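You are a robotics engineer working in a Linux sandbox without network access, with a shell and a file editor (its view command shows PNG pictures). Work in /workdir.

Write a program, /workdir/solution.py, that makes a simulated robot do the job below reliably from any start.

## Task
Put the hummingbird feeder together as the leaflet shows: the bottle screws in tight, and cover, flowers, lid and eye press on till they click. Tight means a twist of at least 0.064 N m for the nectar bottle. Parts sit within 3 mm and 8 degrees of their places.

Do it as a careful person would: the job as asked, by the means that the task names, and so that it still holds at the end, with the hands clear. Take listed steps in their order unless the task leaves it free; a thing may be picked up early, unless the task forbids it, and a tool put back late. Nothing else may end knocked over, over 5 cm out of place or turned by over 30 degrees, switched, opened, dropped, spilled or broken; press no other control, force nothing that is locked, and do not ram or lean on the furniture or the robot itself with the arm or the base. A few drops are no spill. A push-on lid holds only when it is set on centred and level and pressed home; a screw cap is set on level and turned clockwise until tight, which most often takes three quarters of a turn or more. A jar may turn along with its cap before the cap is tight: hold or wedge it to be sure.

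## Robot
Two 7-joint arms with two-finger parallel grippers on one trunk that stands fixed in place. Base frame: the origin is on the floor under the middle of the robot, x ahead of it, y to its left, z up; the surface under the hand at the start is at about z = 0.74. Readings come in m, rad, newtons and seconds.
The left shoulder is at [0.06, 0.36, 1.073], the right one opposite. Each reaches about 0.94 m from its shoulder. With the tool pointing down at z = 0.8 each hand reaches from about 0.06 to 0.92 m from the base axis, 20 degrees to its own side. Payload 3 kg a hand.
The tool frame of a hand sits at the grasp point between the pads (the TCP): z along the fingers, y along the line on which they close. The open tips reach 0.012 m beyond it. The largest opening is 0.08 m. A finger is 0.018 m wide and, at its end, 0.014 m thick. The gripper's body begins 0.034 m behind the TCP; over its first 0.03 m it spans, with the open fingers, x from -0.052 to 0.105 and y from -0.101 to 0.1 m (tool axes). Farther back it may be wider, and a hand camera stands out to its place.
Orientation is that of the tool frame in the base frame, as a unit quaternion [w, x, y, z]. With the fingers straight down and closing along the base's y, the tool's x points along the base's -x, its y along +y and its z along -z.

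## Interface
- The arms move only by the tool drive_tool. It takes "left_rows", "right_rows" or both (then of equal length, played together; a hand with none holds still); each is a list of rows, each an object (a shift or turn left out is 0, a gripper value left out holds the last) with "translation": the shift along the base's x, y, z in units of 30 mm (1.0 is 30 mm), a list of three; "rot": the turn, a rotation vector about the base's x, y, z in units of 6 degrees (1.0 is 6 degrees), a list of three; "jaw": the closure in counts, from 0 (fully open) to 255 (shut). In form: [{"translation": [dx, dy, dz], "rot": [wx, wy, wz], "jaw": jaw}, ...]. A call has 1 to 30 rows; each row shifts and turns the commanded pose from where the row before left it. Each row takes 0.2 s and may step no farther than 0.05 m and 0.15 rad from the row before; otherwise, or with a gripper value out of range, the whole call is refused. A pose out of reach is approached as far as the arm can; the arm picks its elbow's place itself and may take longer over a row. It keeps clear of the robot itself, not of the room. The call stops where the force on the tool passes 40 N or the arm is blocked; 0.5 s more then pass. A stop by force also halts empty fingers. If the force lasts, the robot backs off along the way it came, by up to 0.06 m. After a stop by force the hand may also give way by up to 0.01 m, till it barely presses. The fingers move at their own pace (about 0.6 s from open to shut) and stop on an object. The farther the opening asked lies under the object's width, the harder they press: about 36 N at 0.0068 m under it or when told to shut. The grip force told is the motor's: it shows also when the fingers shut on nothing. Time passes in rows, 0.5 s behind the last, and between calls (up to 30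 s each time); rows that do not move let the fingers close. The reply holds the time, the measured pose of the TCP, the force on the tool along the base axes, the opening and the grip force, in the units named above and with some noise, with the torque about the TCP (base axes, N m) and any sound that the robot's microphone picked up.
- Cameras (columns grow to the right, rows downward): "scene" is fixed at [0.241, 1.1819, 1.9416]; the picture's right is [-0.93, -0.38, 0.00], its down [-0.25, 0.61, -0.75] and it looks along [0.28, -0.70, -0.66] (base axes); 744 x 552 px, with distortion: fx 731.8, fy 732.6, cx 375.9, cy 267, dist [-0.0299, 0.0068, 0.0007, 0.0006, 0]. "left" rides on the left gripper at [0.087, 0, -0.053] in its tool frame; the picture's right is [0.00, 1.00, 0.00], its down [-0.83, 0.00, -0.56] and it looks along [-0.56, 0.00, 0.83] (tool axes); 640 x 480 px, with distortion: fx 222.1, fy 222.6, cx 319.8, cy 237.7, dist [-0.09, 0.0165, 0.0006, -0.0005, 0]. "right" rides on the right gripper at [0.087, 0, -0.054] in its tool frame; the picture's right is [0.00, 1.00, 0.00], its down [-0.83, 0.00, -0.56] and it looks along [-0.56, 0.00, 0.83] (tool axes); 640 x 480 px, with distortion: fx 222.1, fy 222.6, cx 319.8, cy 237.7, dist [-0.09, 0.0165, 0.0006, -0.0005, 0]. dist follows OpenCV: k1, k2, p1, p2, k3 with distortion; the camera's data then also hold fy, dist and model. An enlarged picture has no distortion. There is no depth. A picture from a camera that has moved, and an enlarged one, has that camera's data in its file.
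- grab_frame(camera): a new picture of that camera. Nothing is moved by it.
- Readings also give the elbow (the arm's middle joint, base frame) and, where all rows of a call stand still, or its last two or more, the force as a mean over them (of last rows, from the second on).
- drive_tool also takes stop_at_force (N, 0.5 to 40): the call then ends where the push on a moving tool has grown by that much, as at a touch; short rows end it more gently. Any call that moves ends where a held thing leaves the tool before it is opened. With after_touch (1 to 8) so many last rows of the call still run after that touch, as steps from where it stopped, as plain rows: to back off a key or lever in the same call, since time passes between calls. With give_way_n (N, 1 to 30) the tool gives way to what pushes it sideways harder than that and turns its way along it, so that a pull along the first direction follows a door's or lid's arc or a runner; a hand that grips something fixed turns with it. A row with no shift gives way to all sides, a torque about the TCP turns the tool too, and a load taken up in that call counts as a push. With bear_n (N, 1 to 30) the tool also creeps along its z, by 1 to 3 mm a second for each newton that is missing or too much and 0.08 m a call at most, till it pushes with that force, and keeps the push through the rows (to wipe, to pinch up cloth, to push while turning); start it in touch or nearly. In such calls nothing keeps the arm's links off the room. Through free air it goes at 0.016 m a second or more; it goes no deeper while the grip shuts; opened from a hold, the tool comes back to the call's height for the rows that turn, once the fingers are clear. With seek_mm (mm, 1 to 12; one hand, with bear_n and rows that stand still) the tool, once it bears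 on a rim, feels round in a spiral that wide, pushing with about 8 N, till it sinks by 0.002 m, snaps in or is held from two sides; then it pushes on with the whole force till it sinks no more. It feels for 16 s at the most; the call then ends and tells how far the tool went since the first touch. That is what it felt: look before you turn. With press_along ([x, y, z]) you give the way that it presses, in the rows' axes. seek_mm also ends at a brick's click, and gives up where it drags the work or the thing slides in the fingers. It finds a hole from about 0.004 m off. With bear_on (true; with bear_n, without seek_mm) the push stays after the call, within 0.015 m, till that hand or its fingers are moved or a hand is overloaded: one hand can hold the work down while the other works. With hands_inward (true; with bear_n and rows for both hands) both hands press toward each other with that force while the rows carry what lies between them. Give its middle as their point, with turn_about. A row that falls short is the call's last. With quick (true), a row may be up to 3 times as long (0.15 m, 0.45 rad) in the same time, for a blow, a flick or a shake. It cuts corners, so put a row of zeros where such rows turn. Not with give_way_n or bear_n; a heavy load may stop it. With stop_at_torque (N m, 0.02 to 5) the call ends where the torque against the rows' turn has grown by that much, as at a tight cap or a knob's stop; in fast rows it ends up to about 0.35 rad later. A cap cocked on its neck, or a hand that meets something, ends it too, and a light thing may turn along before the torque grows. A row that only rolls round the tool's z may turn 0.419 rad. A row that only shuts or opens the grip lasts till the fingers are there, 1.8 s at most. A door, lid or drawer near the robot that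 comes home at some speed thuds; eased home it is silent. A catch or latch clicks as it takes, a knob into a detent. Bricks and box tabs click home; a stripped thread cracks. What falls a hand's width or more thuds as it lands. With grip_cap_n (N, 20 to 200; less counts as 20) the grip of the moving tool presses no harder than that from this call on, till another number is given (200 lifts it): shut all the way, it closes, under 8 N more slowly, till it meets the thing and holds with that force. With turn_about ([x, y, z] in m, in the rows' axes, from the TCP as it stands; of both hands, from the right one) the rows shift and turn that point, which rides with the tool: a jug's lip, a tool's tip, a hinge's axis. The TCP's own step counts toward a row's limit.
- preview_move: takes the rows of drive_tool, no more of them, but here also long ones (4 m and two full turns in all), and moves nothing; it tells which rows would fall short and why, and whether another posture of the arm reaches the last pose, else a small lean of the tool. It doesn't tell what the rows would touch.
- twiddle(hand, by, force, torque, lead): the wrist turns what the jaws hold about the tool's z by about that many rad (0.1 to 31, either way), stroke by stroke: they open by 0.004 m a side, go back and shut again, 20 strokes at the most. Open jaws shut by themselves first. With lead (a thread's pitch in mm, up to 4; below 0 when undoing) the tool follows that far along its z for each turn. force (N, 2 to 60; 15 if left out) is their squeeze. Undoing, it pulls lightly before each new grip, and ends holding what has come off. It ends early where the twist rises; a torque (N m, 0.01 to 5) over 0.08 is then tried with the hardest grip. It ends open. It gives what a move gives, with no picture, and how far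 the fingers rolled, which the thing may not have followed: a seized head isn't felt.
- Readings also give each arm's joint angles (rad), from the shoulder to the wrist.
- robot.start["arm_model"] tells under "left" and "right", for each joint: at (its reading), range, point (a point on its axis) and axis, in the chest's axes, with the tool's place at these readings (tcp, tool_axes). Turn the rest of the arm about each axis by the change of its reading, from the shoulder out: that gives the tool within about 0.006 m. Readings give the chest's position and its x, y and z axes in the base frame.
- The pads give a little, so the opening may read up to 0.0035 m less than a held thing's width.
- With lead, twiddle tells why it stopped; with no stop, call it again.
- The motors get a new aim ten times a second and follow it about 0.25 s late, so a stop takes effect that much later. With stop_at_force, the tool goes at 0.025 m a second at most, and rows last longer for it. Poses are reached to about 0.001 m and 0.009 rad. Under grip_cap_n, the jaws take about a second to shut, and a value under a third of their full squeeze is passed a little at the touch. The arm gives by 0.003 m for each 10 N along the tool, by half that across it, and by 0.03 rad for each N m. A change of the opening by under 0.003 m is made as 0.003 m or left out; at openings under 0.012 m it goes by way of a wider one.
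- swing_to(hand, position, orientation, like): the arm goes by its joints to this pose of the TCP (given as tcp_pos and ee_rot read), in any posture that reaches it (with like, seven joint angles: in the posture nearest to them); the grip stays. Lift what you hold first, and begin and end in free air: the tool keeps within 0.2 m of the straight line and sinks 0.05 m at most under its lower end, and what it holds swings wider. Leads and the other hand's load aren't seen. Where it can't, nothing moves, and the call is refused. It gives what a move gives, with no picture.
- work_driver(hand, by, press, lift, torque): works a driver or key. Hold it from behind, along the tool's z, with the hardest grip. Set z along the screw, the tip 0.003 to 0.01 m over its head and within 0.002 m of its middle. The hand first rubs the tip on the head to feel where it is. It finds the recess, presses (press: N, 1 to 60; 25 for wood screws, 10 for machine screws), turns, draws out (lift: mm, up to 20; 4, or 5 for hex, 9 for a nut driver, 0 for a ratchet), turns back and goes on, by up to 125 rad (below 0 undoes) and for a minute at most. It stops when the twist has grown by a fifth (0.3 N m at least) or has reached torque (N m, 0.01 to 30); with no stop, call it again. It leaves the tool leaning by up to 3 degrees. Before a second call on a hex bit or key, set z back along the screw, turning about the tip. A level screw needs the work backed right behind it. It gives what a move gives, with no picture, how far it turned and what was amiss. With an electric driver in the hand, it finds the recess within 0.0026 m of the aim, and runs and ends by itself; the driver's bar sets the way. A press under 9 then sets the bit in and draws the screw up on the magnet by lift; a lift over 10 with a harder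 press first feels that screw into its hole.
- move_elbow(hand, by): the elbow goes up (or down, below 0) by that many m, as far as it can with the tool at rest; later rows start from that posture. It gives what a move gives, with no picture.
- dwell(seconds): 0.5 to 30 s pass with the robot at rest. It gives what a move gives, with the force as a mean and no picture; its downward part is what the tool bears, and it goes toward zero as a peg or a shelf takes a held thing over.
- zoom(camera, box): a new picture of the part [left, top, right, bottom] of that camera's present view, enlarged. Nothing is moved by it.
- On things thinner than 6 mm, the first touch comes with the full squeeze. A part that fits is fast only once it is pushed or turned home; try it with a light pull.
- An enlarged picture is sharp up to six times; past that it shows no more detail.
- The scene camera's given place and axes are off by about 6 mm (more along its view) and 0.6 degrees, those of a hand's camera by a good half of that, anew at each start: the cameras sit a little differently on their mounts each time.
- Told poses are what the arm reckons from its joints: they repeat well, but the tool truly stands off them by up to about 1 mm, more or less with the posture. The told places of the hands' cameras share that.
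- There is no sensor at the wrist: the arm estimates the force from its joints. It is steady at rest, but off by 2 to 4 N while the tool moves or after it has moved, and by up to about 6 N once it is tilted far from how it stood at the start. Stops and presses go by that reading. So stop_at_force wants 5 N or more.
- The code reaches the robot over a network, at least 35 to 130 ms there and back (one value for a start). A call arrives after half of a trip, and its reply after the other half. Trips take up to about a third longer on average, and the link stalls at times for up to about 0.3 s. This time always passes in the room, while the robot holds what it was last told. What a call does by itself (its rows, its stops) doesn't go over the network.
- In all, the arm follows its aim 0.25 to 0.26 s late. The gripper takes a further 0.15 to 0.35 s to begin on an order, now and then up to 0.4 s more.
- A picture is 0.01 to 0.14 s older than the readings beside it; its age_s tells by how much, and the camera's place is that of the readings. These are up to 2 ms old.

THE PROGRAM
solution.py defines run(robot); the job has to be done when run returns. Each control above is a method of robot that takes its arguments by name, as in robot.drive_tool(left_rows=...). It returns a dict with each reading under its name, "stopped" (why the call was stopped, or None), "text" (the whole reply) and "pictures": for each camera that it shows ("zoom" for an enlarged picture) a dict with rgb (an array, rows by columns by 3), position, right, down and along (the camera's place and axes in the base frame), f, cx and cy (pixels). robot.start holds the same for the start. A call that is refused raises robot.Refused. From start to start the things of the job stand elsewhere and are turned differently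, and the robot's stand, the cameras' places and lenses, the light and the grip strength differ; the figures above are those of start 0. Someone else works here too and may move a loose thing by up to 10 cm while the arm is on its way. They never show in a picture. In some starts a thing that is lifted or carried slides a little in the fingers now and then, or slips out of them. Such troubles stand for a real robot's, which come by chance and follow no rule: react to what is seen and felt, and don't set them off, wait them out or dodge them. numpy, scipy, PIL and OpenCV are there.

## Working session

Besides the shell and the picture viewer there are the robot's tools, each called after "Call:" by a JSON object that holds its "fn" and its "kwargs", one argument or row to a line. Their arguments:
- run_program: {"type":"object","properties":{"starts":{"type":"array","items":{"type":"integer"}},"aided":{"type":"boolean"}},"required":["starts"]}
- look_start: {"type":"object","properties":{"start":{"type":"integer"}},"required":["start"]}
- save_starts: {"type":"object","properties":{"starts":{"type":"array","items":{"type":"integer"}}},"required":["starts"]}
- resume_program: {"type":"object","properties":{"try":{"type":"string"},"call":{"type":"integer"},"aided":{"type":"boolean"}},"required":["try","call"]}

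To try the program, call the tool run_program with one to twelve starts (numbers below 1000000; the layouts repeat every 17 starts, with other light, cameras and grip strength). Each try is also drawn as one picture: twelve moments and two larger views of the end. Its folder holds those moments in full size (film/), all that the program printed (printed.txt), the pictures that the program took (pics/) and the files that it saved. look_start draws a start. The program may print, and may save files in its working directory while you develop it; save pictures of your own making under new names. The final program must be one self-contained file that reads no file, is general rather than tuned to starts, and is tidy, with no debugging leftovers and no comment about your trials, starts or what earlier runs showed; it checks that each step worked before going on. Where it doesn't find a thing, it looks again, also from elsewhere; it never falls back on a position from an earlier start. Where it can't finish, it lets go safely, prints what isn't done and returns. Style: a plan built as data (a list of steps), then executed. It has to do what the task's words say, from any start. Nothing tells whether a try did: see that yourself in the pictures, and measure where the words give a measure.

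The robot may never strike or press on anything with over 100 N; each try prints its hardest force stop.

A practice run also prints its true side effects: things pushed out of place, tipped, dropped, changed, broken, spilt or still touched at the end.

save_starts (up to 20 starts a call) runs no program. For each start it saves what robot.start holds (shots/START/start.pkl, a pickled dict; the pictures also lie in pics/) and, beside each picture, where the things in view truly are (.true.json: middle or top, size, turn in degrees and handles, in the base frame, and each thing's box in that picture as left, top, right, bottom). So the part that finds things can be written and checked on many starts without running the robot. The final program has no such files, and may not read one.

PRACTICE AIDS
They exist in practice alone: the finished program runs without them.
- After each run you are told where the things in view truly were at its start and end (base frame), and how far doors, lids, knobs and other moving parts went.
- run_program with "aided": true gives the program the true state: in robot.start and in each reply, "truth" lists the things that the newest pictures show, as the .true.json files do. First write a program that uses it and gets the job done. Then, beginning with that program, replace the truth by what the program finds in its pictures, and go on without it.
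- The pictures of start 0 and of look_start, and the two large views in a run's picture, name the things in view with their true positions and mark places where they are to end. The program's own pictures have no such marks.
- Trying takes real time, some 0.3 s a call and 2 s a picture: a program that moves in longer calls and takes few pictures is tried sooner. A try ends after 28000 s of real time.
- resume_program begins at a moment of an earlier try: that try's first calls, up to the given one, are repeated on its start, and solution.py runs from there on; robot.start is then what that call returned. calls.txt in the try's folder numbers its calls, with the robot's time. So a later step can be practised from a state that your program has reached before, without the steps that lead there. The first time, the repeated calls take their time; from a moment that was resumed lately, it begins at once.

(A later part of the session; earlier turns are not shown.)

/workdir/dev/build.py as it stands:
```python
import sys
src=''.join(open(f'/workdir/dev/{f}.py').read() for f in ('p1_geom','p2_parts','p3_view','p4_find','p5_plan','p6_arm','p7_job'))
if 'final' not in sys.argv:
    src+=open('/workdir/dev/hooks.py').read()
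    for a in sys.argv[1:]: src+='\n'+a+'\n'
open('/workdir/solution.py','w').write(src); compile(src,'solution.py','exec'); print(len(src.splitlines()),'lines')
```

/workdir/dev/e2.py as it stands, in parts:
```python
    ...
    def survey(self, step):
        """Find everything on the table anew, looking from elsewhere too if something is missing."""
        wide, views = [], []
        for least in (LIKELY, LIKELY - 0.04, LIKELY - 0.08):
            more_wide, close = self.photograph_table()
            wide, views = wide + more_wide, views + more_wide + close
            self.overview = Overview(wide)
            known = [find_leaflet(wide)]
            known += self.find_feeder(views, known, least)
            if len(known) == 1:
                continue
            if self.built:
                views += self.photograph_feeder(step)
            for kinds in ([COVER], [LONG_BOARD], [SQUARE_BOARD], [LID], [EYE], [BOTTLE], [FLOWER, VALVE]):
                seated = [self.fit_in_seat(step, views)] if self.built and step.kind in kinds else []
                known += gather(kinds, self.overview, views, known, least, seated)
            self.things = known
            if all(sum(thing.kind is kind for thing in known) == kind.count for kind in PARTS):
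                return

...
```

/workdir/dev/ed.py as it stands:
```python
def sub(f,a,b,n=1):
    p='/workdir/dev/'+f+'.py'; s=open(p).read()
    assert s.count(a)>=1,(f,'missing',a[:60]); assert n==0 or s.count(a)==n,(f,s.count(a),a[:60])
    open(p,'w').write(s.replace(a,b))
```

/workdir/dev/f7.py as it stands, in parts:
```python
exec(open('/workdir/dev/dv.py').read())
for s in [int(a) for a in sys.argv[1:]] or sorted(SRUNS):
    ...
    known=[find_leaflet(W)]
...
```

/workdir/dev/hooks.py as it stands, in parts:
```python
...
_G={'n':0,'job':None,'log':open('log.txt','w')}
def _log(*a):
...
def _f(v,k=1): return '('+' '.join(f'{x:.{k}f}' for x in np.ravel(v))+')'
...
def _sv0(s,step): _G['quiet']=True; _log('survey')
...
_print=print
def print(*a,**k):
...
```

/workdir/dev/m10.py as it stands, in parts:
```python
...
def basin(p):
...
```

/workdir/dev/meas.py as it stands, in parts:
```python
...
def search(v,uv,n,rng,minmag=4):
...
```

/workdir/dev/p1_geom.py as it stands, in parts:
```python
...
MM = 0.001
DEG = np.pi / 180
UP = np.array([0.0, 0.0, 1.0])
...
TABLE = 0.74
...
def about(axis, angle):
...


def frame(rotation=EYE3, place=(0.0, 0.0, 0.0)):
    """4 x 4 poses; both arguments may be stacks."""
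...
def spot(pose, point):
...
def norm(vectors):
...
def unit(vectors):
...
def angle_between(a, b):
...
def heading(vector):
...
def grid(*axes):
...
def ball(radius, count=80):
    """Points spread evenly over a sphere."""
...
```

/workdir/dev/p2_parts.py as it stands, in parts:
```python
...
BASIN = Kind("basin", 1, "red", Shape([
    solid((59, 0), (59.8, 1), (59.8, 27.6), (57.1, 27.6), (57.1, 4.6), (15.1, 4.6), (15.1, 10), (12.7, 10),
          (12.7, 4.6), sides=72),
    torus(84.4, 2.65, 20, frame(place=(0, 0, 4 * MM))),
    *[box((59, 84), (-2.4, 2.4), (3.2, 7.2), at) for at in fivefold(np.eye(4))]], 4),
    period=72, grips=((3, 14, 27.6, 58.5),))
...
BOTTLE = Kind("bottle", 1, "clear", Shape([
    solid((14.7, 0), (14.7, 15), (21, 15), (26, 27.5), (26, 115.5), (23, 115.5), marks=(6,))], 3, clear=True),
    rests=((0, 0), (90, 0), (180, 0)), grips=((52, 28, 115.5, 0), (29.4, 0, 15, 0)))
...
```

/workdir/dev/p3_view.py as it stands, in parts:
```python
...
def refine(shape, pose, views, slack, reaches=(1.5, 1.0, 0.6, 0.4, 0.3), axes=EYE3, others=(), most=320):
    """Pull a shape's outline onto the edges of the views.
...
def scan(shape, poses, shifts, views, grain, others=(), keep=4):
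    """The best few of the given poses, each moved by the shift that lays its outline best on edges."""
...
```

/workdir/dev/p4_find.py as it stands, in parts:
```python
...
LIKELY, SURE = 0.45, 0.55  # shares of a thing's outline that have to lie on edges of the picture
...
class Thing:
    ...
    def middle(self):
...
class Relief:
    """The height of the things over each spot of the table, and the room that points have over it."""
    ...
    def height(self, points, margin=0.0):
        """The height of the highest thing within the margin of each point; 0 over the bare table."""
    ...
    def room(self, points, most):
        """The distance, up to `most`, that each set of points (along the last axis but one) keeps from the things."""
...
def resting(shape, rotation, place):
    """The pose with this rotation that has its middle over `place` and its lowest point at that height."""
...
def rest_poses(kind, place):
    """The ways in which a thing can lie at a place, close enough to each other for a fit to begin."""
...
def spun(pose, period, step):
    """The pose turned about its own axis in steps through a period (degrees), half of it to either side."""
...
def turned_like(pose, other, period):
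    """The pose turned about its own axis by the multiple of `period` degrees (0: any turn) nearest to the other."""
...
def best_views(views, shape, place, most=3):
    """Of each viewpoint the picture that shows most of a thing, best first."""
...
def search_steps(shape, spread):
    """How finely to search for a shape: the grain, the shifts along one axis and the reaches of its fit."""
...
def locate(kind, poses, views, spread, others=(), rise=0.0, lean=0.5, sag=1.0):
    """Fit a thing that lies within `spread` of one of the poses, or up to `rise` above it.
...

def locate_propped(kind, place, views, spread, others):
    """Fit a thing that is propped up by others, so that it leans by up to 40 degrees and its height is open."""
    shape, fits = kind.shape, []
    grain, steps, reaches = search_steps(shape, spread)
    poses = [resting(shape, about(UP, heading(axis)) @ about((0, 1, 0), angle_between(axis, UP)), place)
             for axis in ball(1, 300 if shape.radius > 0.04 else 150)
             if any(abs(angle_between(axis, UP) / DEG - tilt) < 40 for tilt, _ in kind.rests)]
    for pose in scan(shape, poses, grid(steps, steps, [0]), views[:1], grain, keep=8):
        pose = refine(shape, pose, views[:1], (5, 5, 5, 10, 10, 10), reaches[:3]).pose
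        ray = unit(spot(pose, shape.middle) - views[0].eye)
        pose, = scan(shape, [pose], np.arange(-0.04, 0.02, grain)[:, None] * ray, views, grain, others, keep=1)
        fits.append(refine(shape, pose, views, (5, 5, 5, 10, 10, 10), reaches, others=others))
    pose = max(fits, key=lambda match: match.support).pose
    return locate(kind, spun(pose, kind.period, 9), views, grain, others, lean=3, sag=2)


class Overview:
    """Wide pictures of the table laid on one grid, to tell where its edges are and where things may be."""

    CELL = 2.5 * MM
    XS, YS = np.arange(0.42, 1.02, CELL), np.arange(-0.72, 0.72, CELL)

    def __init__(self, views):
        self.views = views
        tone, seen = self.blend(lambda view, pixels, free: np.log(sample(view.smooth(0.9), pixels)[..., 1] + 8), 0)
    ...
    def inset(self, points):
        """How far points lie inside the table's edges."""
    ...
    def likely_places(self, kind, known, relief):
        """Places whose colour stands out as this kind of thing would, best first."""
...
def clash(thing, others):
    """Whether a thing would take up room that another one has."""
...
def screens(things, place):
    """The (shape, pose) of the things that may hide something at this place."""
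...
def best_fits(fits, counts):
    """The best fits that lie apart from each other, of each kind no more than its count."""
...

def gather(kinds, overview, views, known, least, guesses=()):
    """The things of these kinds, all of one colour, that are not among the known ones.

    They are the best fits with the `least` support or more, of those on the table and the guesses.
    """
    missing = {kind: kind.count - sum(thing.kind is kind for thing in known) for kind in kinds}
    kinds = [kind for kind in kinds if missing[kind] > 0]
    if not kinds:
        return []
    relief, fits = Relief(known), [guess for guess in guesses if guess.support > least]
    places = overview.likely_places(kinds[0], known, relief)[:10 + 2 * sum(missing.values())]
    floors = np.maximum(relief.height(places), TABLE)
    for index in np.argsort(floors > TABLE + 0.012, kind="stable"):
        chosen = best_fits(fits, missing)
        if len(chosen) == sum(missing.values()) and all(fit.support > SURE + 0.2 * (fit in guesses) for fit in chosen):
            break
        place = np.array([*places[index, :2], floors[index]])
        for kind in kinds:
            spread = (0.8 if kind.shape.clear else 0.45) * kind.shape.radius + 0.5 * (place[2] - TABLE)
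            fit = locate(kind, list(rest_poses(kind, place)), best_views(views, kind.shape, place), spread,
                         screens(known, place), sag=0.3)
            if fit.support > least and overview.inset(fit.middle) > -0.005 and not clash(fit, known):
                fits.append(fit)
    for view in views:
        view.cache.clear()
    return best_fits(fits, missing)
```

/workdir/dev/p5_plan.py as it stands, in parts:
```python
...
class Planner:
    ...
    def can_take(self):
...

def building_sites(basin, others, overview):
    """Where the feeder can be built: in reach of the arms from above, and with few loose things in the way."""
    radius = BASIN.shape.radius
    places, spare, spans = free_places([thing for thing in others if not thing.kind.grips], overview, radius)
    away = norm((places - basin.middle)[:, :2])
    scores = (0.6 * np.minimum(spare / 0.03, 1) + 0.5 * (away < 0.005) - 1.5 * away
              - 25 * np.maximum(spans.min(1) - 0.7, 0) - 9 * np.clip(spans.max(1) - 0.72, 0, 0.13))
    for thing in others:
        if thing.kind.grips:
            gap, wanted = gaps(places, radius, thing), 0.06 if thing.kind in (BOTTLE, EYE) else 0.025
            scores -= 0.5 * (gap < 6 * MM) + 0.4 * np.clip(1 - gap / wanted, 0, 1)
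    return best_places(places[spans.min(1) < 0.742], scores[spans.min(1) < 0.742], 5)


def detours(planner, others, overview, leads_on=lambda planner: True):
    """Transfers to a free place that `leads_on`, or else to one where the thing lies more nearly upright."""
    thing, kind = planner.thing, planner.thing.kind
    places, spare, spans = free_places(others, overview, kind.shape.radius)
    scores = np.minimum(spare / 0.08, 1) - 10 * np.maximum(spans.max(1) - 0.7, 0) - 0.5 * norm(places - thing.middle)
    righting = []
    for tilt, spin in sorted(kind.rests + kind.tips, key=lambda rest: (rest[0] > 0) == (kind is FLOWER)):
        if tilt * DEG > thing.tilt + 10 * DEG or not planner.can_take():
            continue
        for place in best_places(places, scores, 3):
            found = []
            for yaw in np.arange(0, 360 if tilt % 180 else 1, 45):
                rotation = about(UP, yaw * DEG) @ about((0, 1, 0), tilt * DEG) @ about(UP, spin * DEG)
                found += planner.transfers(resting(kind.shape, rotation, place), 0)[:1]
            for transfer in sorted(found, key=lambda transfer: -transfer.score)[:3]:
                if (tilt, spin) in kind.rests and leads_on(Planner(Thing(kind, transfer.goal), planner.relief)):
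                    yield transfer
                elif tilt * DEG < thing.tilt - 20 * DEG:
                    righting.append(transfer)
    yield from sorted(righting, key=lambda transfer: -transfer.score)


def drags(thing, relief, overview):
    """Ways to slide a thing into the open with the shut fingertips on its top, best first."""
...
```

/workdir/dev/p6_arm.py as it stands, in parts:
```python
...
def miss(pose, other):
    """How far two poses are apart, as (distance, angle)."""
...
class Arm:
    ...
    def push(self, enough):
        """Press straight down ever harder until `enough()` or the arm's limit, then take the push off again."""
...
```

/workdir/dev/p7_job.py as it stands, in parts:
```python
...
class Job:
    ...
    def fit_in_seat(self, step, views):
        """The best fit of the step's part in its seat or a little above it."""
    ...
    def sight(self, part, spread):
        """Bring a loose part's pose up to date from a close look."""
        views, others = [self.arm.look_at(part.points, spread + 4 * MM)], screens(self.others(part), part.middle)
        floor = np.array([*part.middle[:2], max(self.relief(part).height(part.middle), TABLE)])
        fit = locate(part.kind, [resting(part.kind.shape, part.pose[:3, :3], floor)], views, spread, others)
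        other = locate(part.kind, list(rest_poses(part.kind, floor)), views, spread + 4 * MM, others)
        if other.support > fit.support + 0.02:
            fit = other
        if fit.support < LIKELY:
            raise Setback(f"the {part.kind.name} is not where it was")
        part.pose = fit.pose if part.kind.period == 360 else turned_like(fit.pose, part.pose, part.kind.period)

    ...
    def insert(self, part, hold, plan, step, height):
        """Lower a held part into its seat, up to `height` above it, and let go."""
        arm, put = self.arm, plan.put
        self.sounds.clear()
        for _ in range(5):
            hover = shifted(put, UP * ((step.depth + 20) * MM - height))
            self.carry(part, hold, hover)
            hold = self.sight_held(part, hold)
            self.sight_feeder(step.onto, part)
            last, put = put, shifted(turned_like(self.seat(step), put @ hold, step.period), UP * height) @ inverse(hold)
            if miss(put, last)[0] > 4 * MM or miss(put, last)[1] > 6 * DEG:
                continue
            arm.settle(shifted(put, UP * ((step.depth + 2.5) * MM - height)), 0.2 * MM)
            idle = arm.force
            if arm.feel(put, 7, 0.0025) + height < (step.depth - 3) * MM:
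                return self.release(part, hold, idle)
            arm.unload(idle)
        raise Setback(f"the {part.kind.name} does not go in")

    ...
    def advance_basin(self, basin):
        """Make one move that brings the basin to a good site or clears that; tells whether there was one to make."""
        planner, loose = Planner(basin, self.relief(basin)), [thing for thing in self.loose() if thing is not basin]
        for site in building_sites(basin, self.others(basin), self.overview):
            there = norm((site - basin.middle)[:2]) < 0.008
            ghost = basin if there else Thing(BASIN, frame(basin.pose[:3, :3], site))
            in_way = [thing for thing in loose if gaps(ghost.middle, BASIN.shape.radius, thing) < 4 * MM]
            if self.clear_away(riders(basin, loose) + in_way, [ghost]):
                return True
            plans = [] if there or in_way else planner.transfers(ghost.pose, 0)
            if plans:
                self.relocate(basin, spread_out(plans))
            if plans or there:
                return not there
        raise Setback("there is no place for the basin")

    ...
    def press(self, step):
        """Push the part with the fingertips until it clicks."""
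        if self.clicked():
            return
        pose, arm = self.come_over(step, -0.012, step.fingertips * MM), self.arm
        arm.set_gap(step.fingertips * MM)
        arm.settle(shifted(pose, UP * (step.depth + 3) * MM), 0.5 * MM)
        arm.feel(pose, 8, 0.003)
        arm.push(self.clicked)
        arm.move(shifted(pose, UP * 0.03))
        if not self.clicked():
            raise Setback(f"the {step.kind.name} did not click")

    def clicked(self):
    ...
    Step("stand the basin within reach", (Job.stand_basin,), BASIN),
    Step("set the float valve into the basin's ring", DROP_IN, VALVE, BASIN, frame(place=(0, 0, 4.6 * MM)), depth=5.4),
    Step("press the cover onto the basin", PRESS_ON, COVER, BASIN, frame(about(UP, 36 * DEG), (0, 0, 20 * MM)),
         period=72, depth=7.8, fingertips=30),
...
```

View /tmp/a.png

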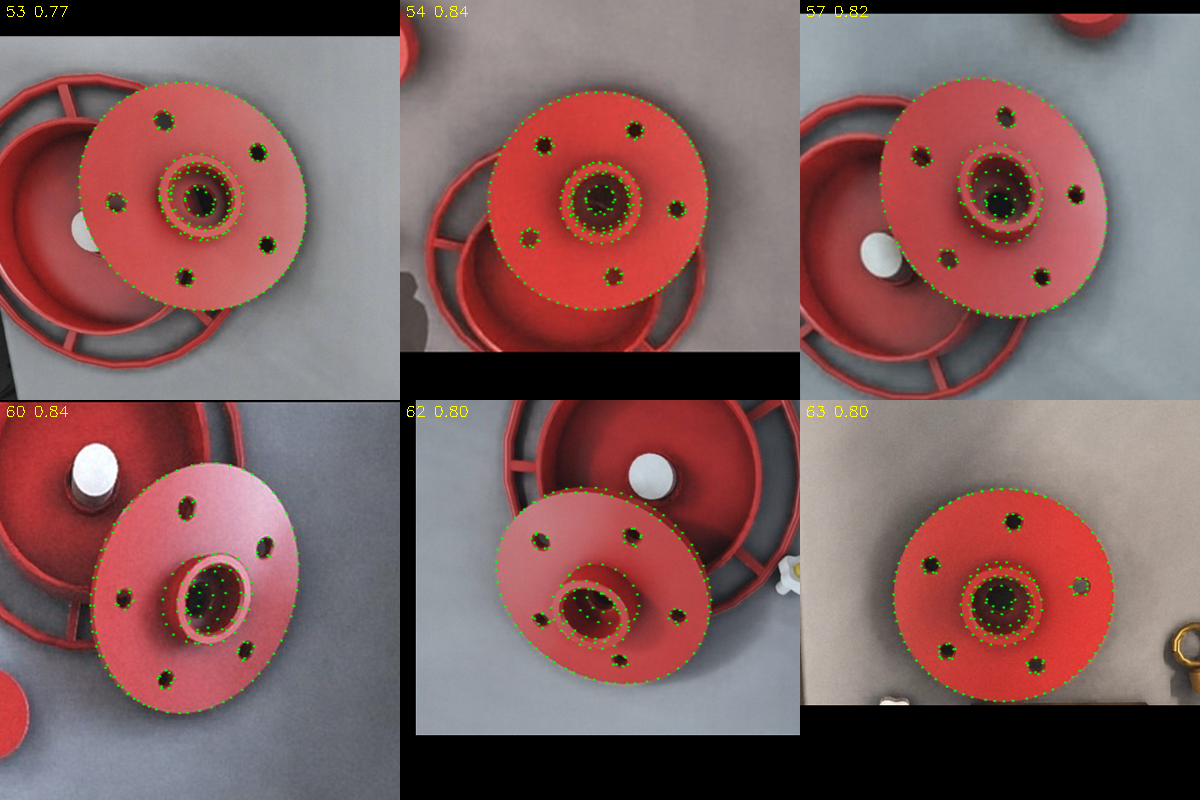

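```bash
cd /workdir/dev; cat > /tmp/e.py <<'EOF'
from ed import sub
s=open('/workdir/dev/p4_find.py').read()
a=s.index('def gather(')
new='''def fit_resting(kind, place, views, known):
    """The best fit of a thing that rests at about this place."""
    spread = (0.8 if kind.shape.clear else 0.45) * kind.shape.radius + 0.5 * (place[2] - TABLE)
    return locate(kind, list(rest_poses(kind, place)), best_views(views, kind.shape, place), spread,
                  screens(known, place), sag=0.3)


def fit_propped(kind, place, views, known):
    """The best fit of a thing that others prop up at about this place, so that it leans by up to 40 degrees."""
    rise = (place[2] - TABLE) / 2
    shape, fits, views, others = kind.shape, [], best_views(views, kind.shape, place), screens(known, place)
    grain, steps, reaches = search_steps(shape, shape.radius + rise)
    poses = [resting(shape, about(UP, heading(axis)) @ about((0, 1, 0), angle_between(axis, UP)), place - rise * UP)
             for axis in ball(1, 300 if shape.radius > 0.04 else 150)
             if any(abs(angle_between(axis, UP) / DEG - tilt) < 40 for tilt, _ in kind.rests)]
    for pose in scan(shape, poses, grid(steps, steps, [0]), views[:1], grain, keep=8):
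        pose = refine(shape, pose, views[:1], (5, 5, 5, 10, 10, 10), reaches[:3]).pose
        ray = unit(spot(pose, shape.middle) - views[0].eye)
        pose, = scan(shape, [pose], np.arange(-0.04, 0.025, grain)[:, None] * ray, views, grain, others, keep=1)
        fits.append(refine(shape, pose, views, (5, 5, 5, 10, 10, 10), reaches, others=others))
    pose = max(fits, key=lambda match: match.support).pose
    fit = locate(kind, spun(pose, kind.period, 9), views, grain, others, lean=3, sag=2)
    points = fit.points
    lowest = (points[:, 2] - np.maximum(Relief(known).height(points, 3 * MM), TABLE)).min()
    fit.support *= 0.85 * (lowest < 4 * MM and points[:, 2].min() > TABLE - 4 * MM)
    return fit


def gather(kinds, overview, views, known, least, guesses=()):
    """The things of these kinds, all of one colour, that are not among the known ones.

    They are the best fits with the `least` support or more, of those on the table and the guesses.
    """
    def settled(fit):
        return fit.support > (SURE if fit.kind.shape.clear else SURE + 0.1) + 0.1 * (fit in guesses)

    missing = {kind: kind.count - sum(thing.kind is kind for thing in known) for kind in kinds}
    kinds, count = [kind for kind in kinds if missing[kind] > 0], sum(missing.values())
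    if not kinds:
        return []
    relief, fits = Relief(known), [guess for guess in guesses if guess.support > least]
    places = overview.likely_places(kinds[0], known, relief)[:10 + 2 * count]
    places[:, 2] = np.maximum(relief.height(places), TABLE)
    places = places[np.argsort(places[:, 2] > TABLE + 0.012, kind="stable")]
    for finder, place in itertools.product((fit_resting, fit_propped)[:1 + bool(kinds[0].grips)], places):
        sure = [fit for fit in best_fits(fits, missing) if settled(fit)]
        if len(sure) == count:
            break
        if finder is fit_resting or all(norm((fit.middle - place)[:2]) > fit.kind.shape.radius for fit in sure):
            for kind in kinds:
                fit = finder(kind, place, views, known)
                if fit.support > least and overview.inset(fit.middle) > -0.005 and not clash(fit, known):
                    fits.append(fit)
    for view in views:
        view.cache.clear()
    return best_fits(fits, missing)
'''
s=s[:a]+new
a=s.index('def locate_propped'); b=s.index('class Overview')
open('/workdir/dev/p4_find.py','w').write(s[:a]+s[b:])
EOF
PYTHONPATH=. python /tmp/e.py; grep -h "found" /workdir/runs/02[589]_*/log.txt | python -c "
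import sys,ast,collections,numpy as np
D=collections.defaultdict(list)
for l in sys.stdin:
    for n,p,t,s in ast.literal_eval(l[l.index('found')+6:]): D[n].append(s)
for n,v in D.items(): print(n,len(v),np.percentile(v,[0,2,10,50,90]).round(2))
"
grep -h "locate" /workdir/runs/02[589]_*/log.txt | python -c "
import sys,re,collections,numpy as np
D=collections.defaultdict(list)
for l in sys.stdin:
    m=re.search(r'locate (.*) n=(\d+) sup=(\S+)',l); D[m[1],int(m[2])].append(float(m[3]))
for n,v in sorted(D.items()): print(n,len(v),np.sort(v)[:14])
"
```

```text
leafle 79 [0.53 0.57 0.65 0.79 0.89]
basin 79 [0.66 0.66 0.74 0.79 0.81]
cover 59 [0.37 0.38 0.47 0.77 0.83]
long b 79 [0.51 0.55 0.59 0.63 0.7 ]
square 79 [0.58 0.64 0.69 0.77 0.83]
lid 79 [0.73 0.77 0.82 0.86 0.89]
hangin 79 [0.54 0.55 0.58 0.68 0.77]
bottle 79 [0.49 0.52 0.55 0.65 0.75]
float  79 [0.59 0.59 0.68 0.92 0.96]
flower 395 [0.39 0.62 0.74 0.85 0.91]Traceback (most recent call last):
  File "<string>", line 5, in <module>
    m=re.search(r'locate (.*) n=(\d+) sup=(\S+)',l); D[m[1],int(m[2])].append(float(m[3]))
                                                       ~^^^
TypeError: 'NoneType' object is not subscriptable
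```

```bash
cd /workdir/dev; cat > /tmp/e.py <<'EOF'
from ed import sub
s=open('/workdir/dev/p4_find.py').read()
a=s.index('    def settled(fit):')
new='''    def settled():
        return [fit for fit in best_fits(fits, missing)
                if fit.support > SURE + 0.1 * (fit.kind.colour in ("red", "white")) + 0.1 * (fit in guesses)]

    def search(finder, places):
        for place in itertools.takewhile(lambda _: len(settled()) < sum(missing.values()), places):
            for fit in [finder(kind, place, views, known) for kind in kinds if missing[kind]]:
                if fit.support > least and overview.inset(fit.middle) > -0.005 and not clash(fit, known):
                    fits.append(fit)

    missing = {kind: kind.count - sum(thing.kind is kind for thing in known) for kind in kinds}
    relief, fits = Relief(known), [guess for guess in guesses if guess.support > least]
    places = overview.likely_places(kinds[0], known, relief)[:10 + 2 * sum(missing.values())]
    places[:, 2] = np.maximum(relief.height(places), TABLE)
    search(fit_resting, sorted(places, key=lambda place: place[2] > TABLE + 0.012))
    explained = [thing for thing in known + settled() if thing.kind in kinds]
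    search(fit_propped, [place for place in places if kinds[0].grips and all(
        norm((thing.middle - place)[:2]) > thing.kind.shape.radius for thing in explained)][:4])
    for view in views:
        view.cache.clear()
    return best_fits(fits, missing)
'''
open('/workdir/dev/p4_find.py','w').write(s[:a]+new)
EOF
PYTHONPATH=. python /tmp/e.py; grep -h "locate" /workdir/runs/02[589]_*/log.txt | python -c "
import sys,re,collections,numpy as np
D=collections.defaultdict(list)
for l in sys.stdin:
    m=re.search(r'locate (.*) n=(\d+) sup=(\S+)',l)
    if m: D[m[1],int(m[2])].append(float(m[3]))
for n,v in sorted(D.items()): print(n,len(v),np.sort(v)[:12],np.median(v))
"; (time python f7.py 0 1 2 3 4 5 6 7 8 > /tmp/f7a.txt) 2>&1 | grep real & python f7.py 9 10 11 12 13 14 15 16 > /tmp/f7b.txt 2>&1; wait; cat /tmp/f7a.txt /tmp/f7b.txt
```

```text
('basin', 1) 35 [0.12 0.16 0.17 0.58 0.63 0.64 0.66 0.68 0.68 0.68 0.69 0.69] 0.71
('basin', 13) 75 [0.64 0.64 0.67 0.67 0.67 0.67 0.67 0.67 0.67 0.68 0.68 0.68] 0.71
('basin', 18) 35 [0.13 0.18 0.2  0.57 0.62 0.63 0.65 0.68 0.68 0.68 0.68 0.69] 0.72
('bottle', 1) 58 [0.31 0.35 0.38 0.39 0.54 0.55 0.56 0.58 0.6  0.62 0.62 0.63] 0.715
('bottle', 68) 21 [0.32 0.36 0.37 0.38 0.55 0.55 0.56 0.56 0.61 0.61 0.62 0.62] 0.62
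('cover', 1) 21 [0.24 0.24 0.25 0.25 0.77 0.78 0.78 0.79 0.79 0.79 0.79 0.8 ] 0.79
('cover', 9) 10 [0.7  0.7  0.7  0.71 0.73 0.73 0.74 0.74 0.74 0.77] 0.73
('cover', 13) 349 [0.23 0.23 0.25 0.25 0.55 0.64 0.65 0.65 0.65 0.65 0.66 0.66] 0.73
('float valve', 1) 63 [0.01 0.03 0.03 0.07 0.07 0.3  0.37 0.38 0.43 0.45 0.5  0.51] 0.96
('float valve', 26) 47 [0.02 0.03 0.04 0.08 0.27 0.4  0.47 0.54 0.57 0.59 0.61 0.7 ] 0.95
('flower', 1) 74 [0.28 0.42 0.43 0.44 0.47 0.48 0.52 0.57 0.62 0.62 0.7  0.71] 0.835
('flower', 9) 51 [0.82 0.82 0.83 0.83 0.84 0.84 0.84 0.84 0.85 0.85 0.85 0.85] 0.86
('flower', 58) 74 [0.42 0.42 0.43 0.48 0.48 0.53 0.55 0.57 0.57 0.67 0.68 0.68] 0.83
('hanging eye', 1) 22 [0.16 0.44 0.67 0.71 0.74 0.75 0.76 0.76 0.77 0.77 0.77 0.77] 0.77
('hanging eye', 21) 8 [0.69 0.73 0.73 0.73 0.73 0.73 0.76 0.77] 0.73
('hanging eye', 29) 22 [0.26 0.53 0.62 0.67 0.69 0.75 0.76 0.76 0.76 0.76 0.77 0.77] 0.77
('lid', 1) 46 [0.07 0.69 0.72 0.72 0.72 0.74 0.75 0.76 0.79 0.8  0.8  0.8 ] 0.89
('lid', 32) 11 [0.15 0.87 0.89 0.91 0.91 0.91 0.91 0.91 0.91 0.91 0.92] 0.91
real	0m29.182s
0 14 15s ['hanging eye 1 101/100 0.57']
1 14 13s []
Traceback (most recent call last):
  File "/workdir/dev/f7.py", line 3, in <module>
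    V=sviews(s); T=alltruth(s); t0=time.time()
  File "sdata.py", line 23, in sviews
    for d in load(s,tags):
             ~~~~^^^^^^^^
  File "sdata.py", line 7, in load
    D=[d for d in pickle.load(open(SRUNS[s]+'/data.pkl','rb')) if tags is None or d['tag'] in tags]
                                   ~~~~~^^^
KeyError: 9
```

```bash
cd /workdir/dev; python -c "
exec(open('dv.py').read()); print(sorted(SRUNS))" > /tmp/l.txt; cat /tmp/l.txt; L=$(python -c "print(*eval(open('/tmp/l.txt').read())[:9])"); M=$(python -c "print(*eval(open('/tmp/l.txt').read())[9:])"); python f7.py $L > /tmp/f7a.txt 2>&1 & python f7.py $M > /tmp/f7b.txt 2>&1; wait; cat /tmp/f7a.txt /tmp/f7b.txt; grep -h -A1 "locate flower n=1 sup=0.[45]" /workdir/runs/02[589]_*/log.txt | cut -c1-130 | head -30; grep -l "locate flower n=1 sup=0.[45]" /workdir/runs/02[589]_*/log.txt
```

```text
[0, 1, 19, 20, 21, 22, 23, 24, 25, 26, 27, 28, 29, 30, 31, 32, 33]
0 14 16s ['hanging eye 1 101/100 0.57']
1 14 14s []
19 14 14s []
20 14 17s []
21 14 18s []
22 14 16s []
23 14 17s []
24 14 16s ['square board 1 1/0 0.56']
25 14 14s []
26 14 17s []
27 14 16s []
28 14 16s []
29 14 16s []
30 14 17s []
31 14 16s []
32 14 15s []
33 14 19s []
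[ 358.2]    #48 locate flower n=1 sup=0.48 d=(8.1 -3.3 0.0) at=(0.5680 0.0012 0.7540) tilt=100.9 yaw=-96
[ 358.2]    #49 locate flower n=58 sup=0.79 d=(26.2 -3.6 0.7) at=(0.5622 0.0013 0.7515) tilt=90.3 yaw=-91
--
[ 469.2]    #43 locate flower n=1 sup=0.44 d=(-3.4 6.0 -0.7) at=(0.6721 0.0826 0.7859) tilt=0.2 yaw=18
[ 469.2]    #44 locate flower n=58 sup=0.57 d=(8.8 6.8 -12.4) at=(0.6724 0.0834 0.7850) tilt=0.3 yaw=9
--
[ 474.0]    #45 locate flower n=1 sup=0.57 d=(0.4 0.4 -1.7) at=(0.6728 0.0838 0.7848) tilt=0.2 yaw=10
[ 474.0]    #46 locate flower n=58 sup=0.55 d=(12.4 0.3 -12.8) at=(0.6728 0.0837 0.7846) tilt=0.1 yaw=7
--
[ 546.8]    #47 locate flower n=1 sup=0.43 d=(1.2 -5.8 -1.8) at=(0.6742 0.0668 0.7855) tilt=0.2 yaw=20
[ 546.8]    #48 locate flower n=58 sup=0.48 d=(14.0 -5.6 -13.0) at=(0.6749 0.0670 0.7852) tilt=0.1 yaw=28
--
[ 591.0]    #50 locate flower n=1 sup=0.52 d=(1.5 1.4 -0.2) at=(0.6615 -0.0081 0.7532) tilt=103.9 yaw=-168
[ 591.0]    #51 locate flower n=58 sup=0.77 d=(22.2 10.2 0.9) at=(0.6619 -0.0078 0.7517) tilt=90.2 yaw=-45
--
[ 630.6]    #54 locate flower n=1 sup=0.47 d=(4.7 4.2 -1.4) at=(0.5647 0.0098 0.7489) tilt=50.0 yaw=-149
[ 630.6]    #55 locate flower n=58 sup=0.68 d=(6.8 8.1 -8.5) at=(0.5633 0.0085 0.7496) tilt=52.9 yaw=58
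--
[ 550.1]    #56 locate flower n=1 sup=0.42 d=(-2.4 -8.0 1.6) at=(0.5583 0.1208 0.7507) tilt=57.1 yaw=175
[ 550.1]    #57 locate flower n=58 sup=0.71 d=(10.1 4.6 1.2) at=(0.5583 0.1219 0.7520) tilt=90.2 yaw=2
/workdir/runs/025_start39/log.txt
/workdir/runs/025_start44/log.txt
/workdir/runs/028_start39/log.txt
/workdir/runs/028_start59/log.txt
```

```bash
cd /workdir; grep -h -B1 "push" runs/028_start39/log.txt runs/028_start58/log.txt | grep -v "^--" | cut -c1-200 | head -36; grep -h -B2 -A1 "push" runs/029_start60/log.txt | cut -c1-260 | head -8; grep -h -A3 "locate basin n=13" runs/028_start*/log.txt | grep -E "feel|!" | cut -c1-200 | head -20
```

```text
[ 342.2]    ! drive_tool left  heard snap p (0.6706 0.1509 0.8063) F (-3.6 2.5 23.8) gap 0.0302
[ 343.3]    push 12N/1@7.4 16N/3@7.2 19N/2@7.1 24N/4@6.3 4N/2@6.3 clicked True
[ 389.9]    ! drive_tool left  heard snap p (0.7029 0.1769 0.7993) F (-2.2 -1.1 9.8) gap 0.0
[ 390.8]    push 7N/1@0.3 10N/2@99.3 3N/2@99.4 clicked True
[ 438.3]    ! drive_tool left  heard snap p (0.6531 0.1883 0.7992) F (-3.4 -1.5 10.2) gap 0.0
[ 439.2]    push 8N/3@0.2 10N/4@99.2 1N/2@0.0 clicked True
[ 491.1]    ! drive_tool right  heard snap p (0.6273 0.1465 0.7994) F (-1.3 -3.5 8.6) gap 0.0
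[ 492.1]    push 6N/1@0.6 9N/4@99.4 2N/1@99.5 clicked True
[ 552.8]    ! drive_tool left  heard snap p (0.6585 0.1090 0.7993) F (-1.4 1.5 13.7) gap 0.0
[ 553.8]    push 6N/0@0.5 12N/1@0.1 14N/2@99.3 1N/1@0.1 clicked True
[ 690.3]    ! drive_tool left  heard snap p (0.7050 0.1260 0.7993) F (-1.2 -0.7 4.3) gap 0.0
[ 691.3]    push 4N/1@99.3 1N/1@99.4 clicked True
[ 914.0]    ! drive_tool left  heard snap p (0.6692 0.1489 0.9214) F (-1.9 0.0 18.9) gap 0.0197
[ 915.4]    push 9N/1@22.6 14N/3@22.5 17N/2@22.4 19N/2@21.4 2N/1@21.5 clicked True
[1105.6]    ! drive_tool left  heard snap p (0.6697 0.1485 0.9636) F (-1.6 1.2 20.7) gap 0.0
[1106.8]    push 9N/3@64.9 13N/3@64.8 18N/0@64.4 21N/2@63.6 5N/1@64.1 clicked True
[ 108.5]    ! drive_tool left  heard snap p (0.7291 0.2452 0.8064) F (-3.1 0.1 18.5) gap 0.0306
[ 109.6]    push 8N/1@7.4 11N/1@7.4 16N/4@7.3 18N/3@6.4 2N/2@6.5 clicked True
[ 159.4]    ! drive_tool left  heard snap p (0.7455 0.2847 0.7992) F (1.1 0.9 10.1) gap 0.0
[ 160.3]    push 6N/2@0.5 10N/1@99.2 2N/3@99.5 clicked True
[ 209.0]    ! drive_tool left  heard snap p (0.6963 0.2700 0.7994) F (1.6 2.6 6.1) gap 0.0
[ 209.9]    push 6N/3@99.4 3N/4@99.5 clicked True
[ 258.0]    ! drive_tool left  heard snap p (0.6941 0.2199 0.7994) F (-0.8 0.8 9.6) gap 0.0
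[ 259.0]    push 6N/1@0.2 10N/1@99.4 1N/1@99.3 clicked True
[ 313.4]    ! drive_tool left  heard snap p (0.7418 0.2019 0.7994) F (-0.7 0.8 9.2) gap 0.0
[ 314.4]    push 6N/1@0.2 9N/1@99.4 1N/1@99.5 clicked True
[ 416.4]    ! drive_tool left  heard snap p (0.7738 0.2424 0.7994) F (-1.2 0.7 6.7) gap 0.0
[ 417.4]    push 5N/2@0.2 7N/1@99.4 -1N/2@99.5 clicked True
[ 616.6]    ! drive_tool left  heard snap p (0.7293 0.2444 0.9215) F (-1.5 1.0 17.6) gap 0.0199
[ 617.8]    push 7N/2@22.6 12N/2@22.4 15N/2@22.1 18N/2@21.5 3N/2@21.7 clicked True
[ 715.2]    ! drive_tool left  heard snap p (0.7291 0.2449 0.9634) F (-1.3 1.3 24.0) gap 0.0
[ 716.4]    push 6N/2@65.1 10N/2@64.9 14N/3@64.5 17N/2@64.4 21N/1@64.1 24N/2@63.4 0N/2@64.2 clicked True
[ 764.5]    #43 locate basin n=13 sup=0.71 d=(-0.3 0.0 0.1) at=(0.7290 0.4198 0.7539) tilt=0.1 yaw=-26
[ 770.7]    feel short=0.6 (-0.5 -0.2 0.3) F (1.2 -1.5 -1.1)
[ 785.9]    push -2N/1@3.0 -2N/2@0.5 -0N/1@97.6 -0N/0@95.6 -0N/1@92.6 -0N/2@90.7 -1N/2@87.7 -0N/1@85.8 -0N/1@82.3 -2N/1@80.3 -1N/2@78.0 -2N/1@75.7 -1N/2@73.3 -1N/2@70.5 -0N/2@68.3 -1N/1@65.7 -2N/1@5.5 clicked False
[ 786.7] ## setback: the cover did not click
--
[1133.4]    #44 locate basin n=13 sup=0.72 d=(-0.3 0.2 0.5) at=(0.7291 0.4202 0.7543) tilt=0.1 yaw=-25
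[1138.0]    feel short=0.7 (0.3 0.1 0.6) F (0.2 -1.6 -0.1)
[1153.0]    push -2N/1@2.8 -1N/2@0.7 -1N/1@98.1 -2N/1@95.8 -1N/1@93.3 -0N/2@90.6 -2N/1@88.5 -1N/2@85.4 -2N/1@82.7 -1N/2@80.5 -2N/1@78.4 -1N/1@76.1 -1N/1@73.7 -1N/1@71.2 0N/1@68.4 -2N/2@65.3 -2N/2@5.4 clicked False
[ 294.2]    feel short=0.6 (-0.5 0.2 0.3) F (1.5 0.1 2.7)
[ 325.7]    ! drive_tool left the force on the tool changed by as much as w heard None p (0.6699 0.1530 0.7916) F (1.7 -0.1 1.8) gap 0.0413
[ 325.7]    feel short=2.2 (-0.1 0.0 2.2) F (1.7 -0.1 1.8)
[ 338.2]    feel short=2.6 (0.4 -0.2 2.6) F (-0.8 -0.7 6.4)
[ 342.2]    ! drive_tool left  heard snap p (0.6706 0.1509 0.8063) F (-3.6 2.5 23.8) gap 0.0302
[  93.9]    feel short=1.2 (-0.9 -0.6 0.6) F (0.5 0.7 3.4)
[ 214.6]    ! drive_tool left the force on the tool changed by as much as w heard None p (0.6547 -0.0244 0.7945) F (-0.3 0.2 1.2) gap 0.0406
[ 216.0]    feel short=2.7 (0.7 -0.2 2.6) F (-1.3 -0.6 6.2)
[ 232.8]    ! drive_tool left the force on the tool changed by as much as w heard None p (0.6548 -0.0271 0.8074) F (-0.1 -0.2 1.4) gap 0.0297
[ 234.0]    feel short=2.4 (0.2 0.1 2.4) F (0.6 -0.9 5.3)
[ 237.2]    ! drive_tool left  heard snap p (0.6548 -0.0270 0.8063) F (-1.3 0.2 17.5) gap 0.0301
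[  58.5]    feel short=1.0 (0.2 0.2 0.9) F (0.7 0.4 2.3)
[  88.9]    feel short=2.2 (0.2 0.3 2.2) F (0.6 2.5 4.2)
[ 104.4]    feel short=2.3 (0.3 0.0 2.3) F (0.5 -0.9 3.3)
[ 108.5]    ! drive_tool left  heard snap p (0.7291 0.2452 0.8064) F (-3.1 0.1 18.5) gap 0.0306
[  80.1]    feel short=0.8 (-0.1 0.6 0.5) F (-1.9 1.9 -1.9)
[ 120.3]    ! drive_tool left the force on the tool changed by as much as w heard None p (0.6870 0.0535 0.7925) F (-0.7 1.3 0.0) gap 0.0408
[ 121.9]    feel short=2.8 (0.5 -0.3 2.7) F (-2.0 1.4 4.6)
[ 135.9]    ! drive_tool left the force on the tool changed by as much as w heard None p (0.6871 0.0520 0.8083) F (-0.7 0.5 1.4) gap 0.03
[ 137.3]    feel short=3.0 (-0.1 -0.1 3.0) F (-2.7 1.7 6.8)
```

```bash
cd /workdir/dev; cat > /tmp/e.py <<'EOF'
from ed import sub
sub('p7_job','''        fit = locate(part.kind, [resting(part.kind.shape, part.pose[:3, :3], floor)], views, spread, others)
''','''        rested = resting(part.kind.shape, part.pose[:3, :3], floor)
        propped = miss(rested, part.pose)[0] > 2.5 * MM
        fit = locate(part.kind, [part.pose if propped else rested], views, spread, others, lean=1.0)
''')
sub('p7_job','''        if other.support > fit.support + 0.02:
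            fit = other''','''        if other.support > fit.support + 0.02:
            fit = other''')
sub('p7_job','''        part.pose = fit.pose if part.kind.period == 360 else turned_like(fit.pose, part.pose, part.kind.period)''',
'''        part.pose = turned_like(fit.pose, part.pose, part.kind.period)''')
sub('p7_job','''                seated = [self.fit_in_seat(step, views)] if self.built and step.kind in kinds else []
''','''                seated = [self.fit_in_seat(step, views)] if self.built and step.kind in kinds else []
                seated = [fit for fit in seated if fit.support > SURE or fit.kind is BOTTLE]
''')
sub('p7_job','arm.push(self.clicked)','arm.push(lambda: self.clicked() or arm.pose[2, 3] < pose[2, 3] - 3 * MM)')
sub('p7_job','(step.depth - 3) * MM:','(step.depth - 2.4) * MM:')
sub('p7_job','''frame(place=(0, 0, 4.6 * MM)), depth=5.4),''','''frame(place=(0, 0, 4.6 * MM)),
         depth=5.4, let_go=(1.5,)),''')
sub('p7_job','''            there = norm((site - basin.middle)[:2]) < 0.008
            ghost = basin if there else Thing(BASIN, frame(basin.pose[:3, :3], site))
''','''            there = norm((site - basin.middle)[:2]) < 0.008 and stands_flat(basin)
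            ghost = basin if there else Thing(BASIN, frame(about(UP, heading(basin.pose[:3, 0])), site))
''')
sub('p5_plan','''def building_sites(basin''','''def stands_flat(thing):
    return thing.tilt < 2 * DEG and abs(thing.pose[2, 3] - TABLE) < 3 * MM


def building_sites(basin''')
sub('p5_plan','''    scores = (0.6 * np.minimum(spare / 0.03, 1) + 0.5 * (away < 0.005) - 1.5 * away
''','''    staying = 0.5 * (away < 0.005) if stands_flat(basin) else -2.0 * (away < 0.12)
    scores = (0.6 * np.minimum(spare / 0.03, 1) + staying - 1.5 * away
''')
sub('p5_plan','''    """Transfers to a free place that `leads_on`, or else to one where the thing lies more nearly upright."""''',
'''    """Transfers to a free place that `leads_on`, or else to one where the thing lies more upright or less cramped."""''')
sub('p5_plan','''    righting = []
''','''    cramped, others_ = planner.relief.room(thing.points, 18 * MM) < 18 * MM, []
'''.replace('others_','second_best'))
sub('p5_plan','''        if tilt * DEG > thing.tilt + 10 * DEG or not planner.can_take():''','''        if tilt * DEG > thing.tilt + 40 * DEG or not planner.can_take():''')
sub('p5_plan','''                elif tilt * DEG < thing.tilt - 20 * DEG:
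                    righting.append(transfer)
    yield from sorted(righting, key=lambda transfer: -transfer.score)
''','''                elif tilt * DEG < thing.tilt - 20 * DEG:
                    second_best.append(transfer)
                elif cramped and (tilt, spin) in kind.rests:
                    second_best.append(replace(transfer, score=transfer.score - 5))
    yield from sorted(second_best, key=lambda transfer: -transfer.score)
''')
EOF
PYTHONPATH=. python /tmp/e.py; cat g5.py; sed -n '/^def detours/,/^def drags/p' p5_plan.py
```

```text
exec(open('/workdir/dev/dv.py').read())
for f in ('p6_arm','p7_job'): exec(compile(open(f+'.py').read(),f+'.py','exec'))
class OV: inset=Overview.inset
class Sim(Job):
    def __init__(s,K,lo,hi):
        s.things,s.built,s.misses,s.out=K,[],0,[]; s.overview=OV(); s.overview.low,s.overview.high=lo,hi
    def show(s,part,tr,tag):
        t=[np.degrees(angle_between(p[:3,2],-UP))*(1 if p[2,0]>0 else -1) for p in (tr.take,tr.put)]
        easy=tag=='' and tr.score>7.8 and max(map(abs,t))<30
        s.out.append(part.kind.name.split()[-1][:2]+tag+('' if easy else f"{tr.side[0]}{tr.score:.1f}({t[0]:.0f},{t[1]:.0f})"))
    def relocate(s,part,plans,finish=None):
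        tr=next(iter(plans)); part.pose=tr.goal
        s.show(part,tr,(f"^{finish.keywords['height']*1000:.0f}" if part.kind is EYE else '') if finish else f'>{np.degrees(part.tilt):.0f}'+(f'@{part.middle[0]:.2f},{part.middle[1]:.2f}' if part.kind is BASIN else ''))
        t=np.degrees(part.tilt)
        if not finish and any(abs(t-a)<2 for a,_ in part.kind.tips):
            r=min((a for a,_ in part.kind.rests),key=lambda a:abs(a-t) if a<t else 999)
            part.pose=resting(part.kind.shape,turn(unit(swing(part.pose[:3,2],UP))*(t-r)*DEG)@part.pose[:3,:3],np.array([*part.middle[:2],TABLE]))
    def drag(s,part):
        relief=s.relief(part); plans=drags(part,relief,s.overview)[:12]
        plans.sort(key=lambda plan: not Planner(Thing(part.kind, plan.goal), relief).can_take())
        if not plans: raise Setback('no drag')
        s.show(part,plans[0],'DRAG'); part.pose=plans[0].goal
def sim(K,lo,hi,name):
    t0=time.time(); j=Sim(K,lo,hi)
    try:
        for st in PLAN:
            st.actions[0](j,st)
            if st.onto: j.part.pose=turned_like(j.seat(st),j.part.pose,st.period); j.built.append(j.part)
    except Setback as e: j.out.append('FAIL '+st.title+': '+str(e))
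    print(name,' '.join(j.out),f'{time.time()-t0:.0f}s',flush=True); return j
if __name__=='__main__':
    for L in [int(a) for a in sys.argv[1:]]: sim(*layout(L),f'L{L}')
def detours(planner, others, overview, leads_on=lambda planner: True):
    """Transfers to a free place that `leads_on`, or else to one where the thing lies more upright or less cramped."""
    thing, kind = planner.thing, planner.thing.kind
    places, spare, spans = free_places(others, overview, kind.shape.radius)
    scores = np.minimum(spare / 0.08, 1) - 10 * np.maximum(spans.max(1) - 0.7, 0) - 0.5 * norm(places - thing.middle)
    cramped, second_best = planner.relief.room(thing.points, 18 * MM) < 18 * MM, []
    for tilt, spin in sorted(kind.rests + kind.tips, key=lambda rest: (rest[0] > 0) == (kind is FLOWER)):
        if tilt * DEG > thing.tilt + 40 * DEG or not planner.can_take():
            continue
        for place in best_places(places, scores, 3):
            found = []
            for yaw in np.arange(0, 360 if tilt % 180 else 1, 45):
                rotation = about(UP, yaw * DEG) @ about((0, 1, 0), tilt * DEG) @ about(UP, spin * DEG)
                found += planner.transfers(resting(kind.shape, rotation, place), 0)[:1]
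            for transfer in sorted(found, key=lambda transfer: -transfer.score)[:3]:
                if (tilt, spin) in kind.rests and leads_on(Planner(Thing(kind, transfer.goal), planner.relief)):
                    yield transfer
                elif tilt * DEG < thing.tilt - 20 * DEG:
                    second_best.append(transfer)
                elif cramped and (tilt, spin) in kind.rests:
                    second_best.append(replace(transfer, score=transfer.score - 5))
    yield from sorted(second_best, key=lambda transfer: -transfer.score)


def drags(thing, relief, overview):
```

```bash
cd /workdir/dev; cat > /tmp/e.py <<'EOF'
from ed import sub
sub('p7_job','''        except Setback as setback:
            print(f"setback: {setback}")''','''        except (Setback, ValueError, LookupError) as setback:
            print(f"setback: {setback}")''')
sub('hooks','''    _log('##',*a)
''','''    _log('##',*a)
    import sys
    if sys.exc_info()[0] not in (None,Setback): _log(_tb.format_exc()); _print(_tb.format_exc()[-500:])
''')
sub('hooks','''def _sv1(r,s,step):
    _G['quiet']=False; _log('  found',[(t.kind.name[:6],_f(t.middle[:2],3),round(np.degrees(t.tilt)),round(float(t.support),2)) for t in s.things])''',
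'''def _sv1(r,s,step):
    _G['quiet']=False; _log('  found',[(t.kind.name[:6],_f(t.middle[:2],3),round(np.degrees(t.tilt)),round(float(t.support),2)) for t in s.things if s.surveys==1 or t.kind is step.kind or t.kind is BASIN or t.support<.5])
    if s.surveys>1:
        T=[t for t in _G.get('recent',{}).values() if step.kind.name.split()[-1] in t['name'].split()[-1]]
        _log('  truth',[(_f(t['centre'],3),t.get('tilt')) for t in T])
    _G['recent']={}''')
sub('hooks','''        _G['last']=r['truth']''','''        for t in r['truth']: _G.setdefault('recent',{})[t['name'],round(t['centre'][0],2),round(t['centre'][1],2)]=t''')
sub('hooks',"def _sv0(s,step): _G['quiet']=True;","def _sv0(s,step): _G['quiet']=True; _G['recent']={};")
EOF
PYTHONPATH=. python /tmp/e.py; python g5.py 0 1 2 3 4 5 6 7 8 > /tmp/a.txt 2>&1 & python g5.py 9 10 11 12 13 14 15 16 > /tmp/b.txt 2>&1; wait; cat /tmp/a.txt /tmp/b.txt
```

```text
L0 ba>0@0.59,0.13r9.9(9,9) va co fl fl flr6.6(36,36) fl fl>53r8.9(-7,28) fll7.7(35,-18) bor8.5(27,-63) li eyDRAGr6.2(-0,-0) ey^5r6.4(20,-81) 34s
L1 bo>90r9.3(18,18) ba>0@0.70,0.08r10.0(9,9) va co fl fl fl fl flr7.4(25,-27) bor8.5(27,-63) li ey^5r5.8(-18,81) 28s
L2 ba>0@0.59,0.17r10.0(9,9) va co fl fl flr6.4(36,36) fl flr5.0(36,36) bor8.9(45,-45) li ey^5r5.5(-12,90) 22s
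L3 ba>0@0.68,-0.03r10.0(9,9) va co fl fl fl fl fl bor6.5(45,-45) li ey^5l5.3(-10,90) 32s
L4 ba>0@0.59,0.14l10.0(9,9) va co fl fl fl fl fl bo>90l8.7(-18,-0) bor7.7(-20,72) li ey^8r6.8(28,-72) 32s
L5 ba>0@0.68,0.15l9.9(-0,-0) va co fl fl fl fl fl>104l8.4(54,-22) fl>53r9.1(-0,37) flr7.9(35,-18) bor8.2(27,-63) li ey>101r9.7(7,7) ey^8l6.8(38,-63) 41s
L6 ba>0@0.59,0.23l9.8(9,9) va co fl fl fl fl fl bor8.3(27,-63) li ey^5r4.2(-19,81) 32s
L7 va co fl fl fll5.6(36,36) fl fll7.0(-16,36) bol7.9(27,-63) li ey>101l9.0(16,16) ey^8r5.8(47,-54) 26s
L8 ba>0@0.69,0.06r9.7(28,27) va co fl fl fl fl fl>104r8.7(-27,49) fl>53r8.9(9,46) fll7.4(26,-27) bor8.9(45,-45) li ey^8r3.7(-11,90) 39s
L9 ba>0@0.73,0.43l9.6(-9,-9) va co fl fl fl fl fl>0r9.6(9,9) fl bol8.3(29,-63) li ey>101l9.6(-7,-7) ey^8l6.6(38,-63) 42s
L10 ba>0@0.68,0.04r9.9(9,9) va co fl fl fl fl fl bor4.9(-20,81) li ey>101l9.8(1,1) ey^8l6.5(38,-63) 31s
L11 ba>0@0.67,-0.02r10.0(9,9) va co fl fl fl fl fl>104r8.2(-27,49) fl>53l9.2(27,-10) fl bo>90r7.5(21,-0) bol8.9(-27,63) li ey>101r9.8(2,1) ey^5l6.8(-20,81) 41s
L12 ba>0@0.66,-0.30l7.9(45,45) va>0l9.9(9,9) va co fl fl fl fl fl>104r8.3(-27,49) fl>53r9.3(-0,37) flr7.8(35,-18) bor8.4(36,-54) lil8.1(36,36) ey^5l3.9(-19,81) 64s
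L13 va co fl fl fl fl flr6.3(36,36) bo>90l6.3(28,9) bol8.6(-27,63) li ey^5r4.4(-11,90) 30s
L14 ba>0@0.66,-0.02r10.0(9,9) va co fl fl fl fl fl bor8.4(27,-63) li ey^8r5.1(36,-63) 29s
L15 va co fl fll7.2(27,27) fl fl fl bor8.3(27,-63) li ey^8r4.6(19,-81) 28s
L16 va co fl fl fl flr7.7(-8,45) fl bo>90l9.5(18,18) bol8.8(-27,63) li ey^8r5.4(-11,90) 23s
```

```bash
cd /workdir/dev; python build.py 'ATTEMPTS=4' "DROPS.update(cover=1,flower=1,bottle=1,lid=1,eye=1)"
```

```text
2042 lines
```

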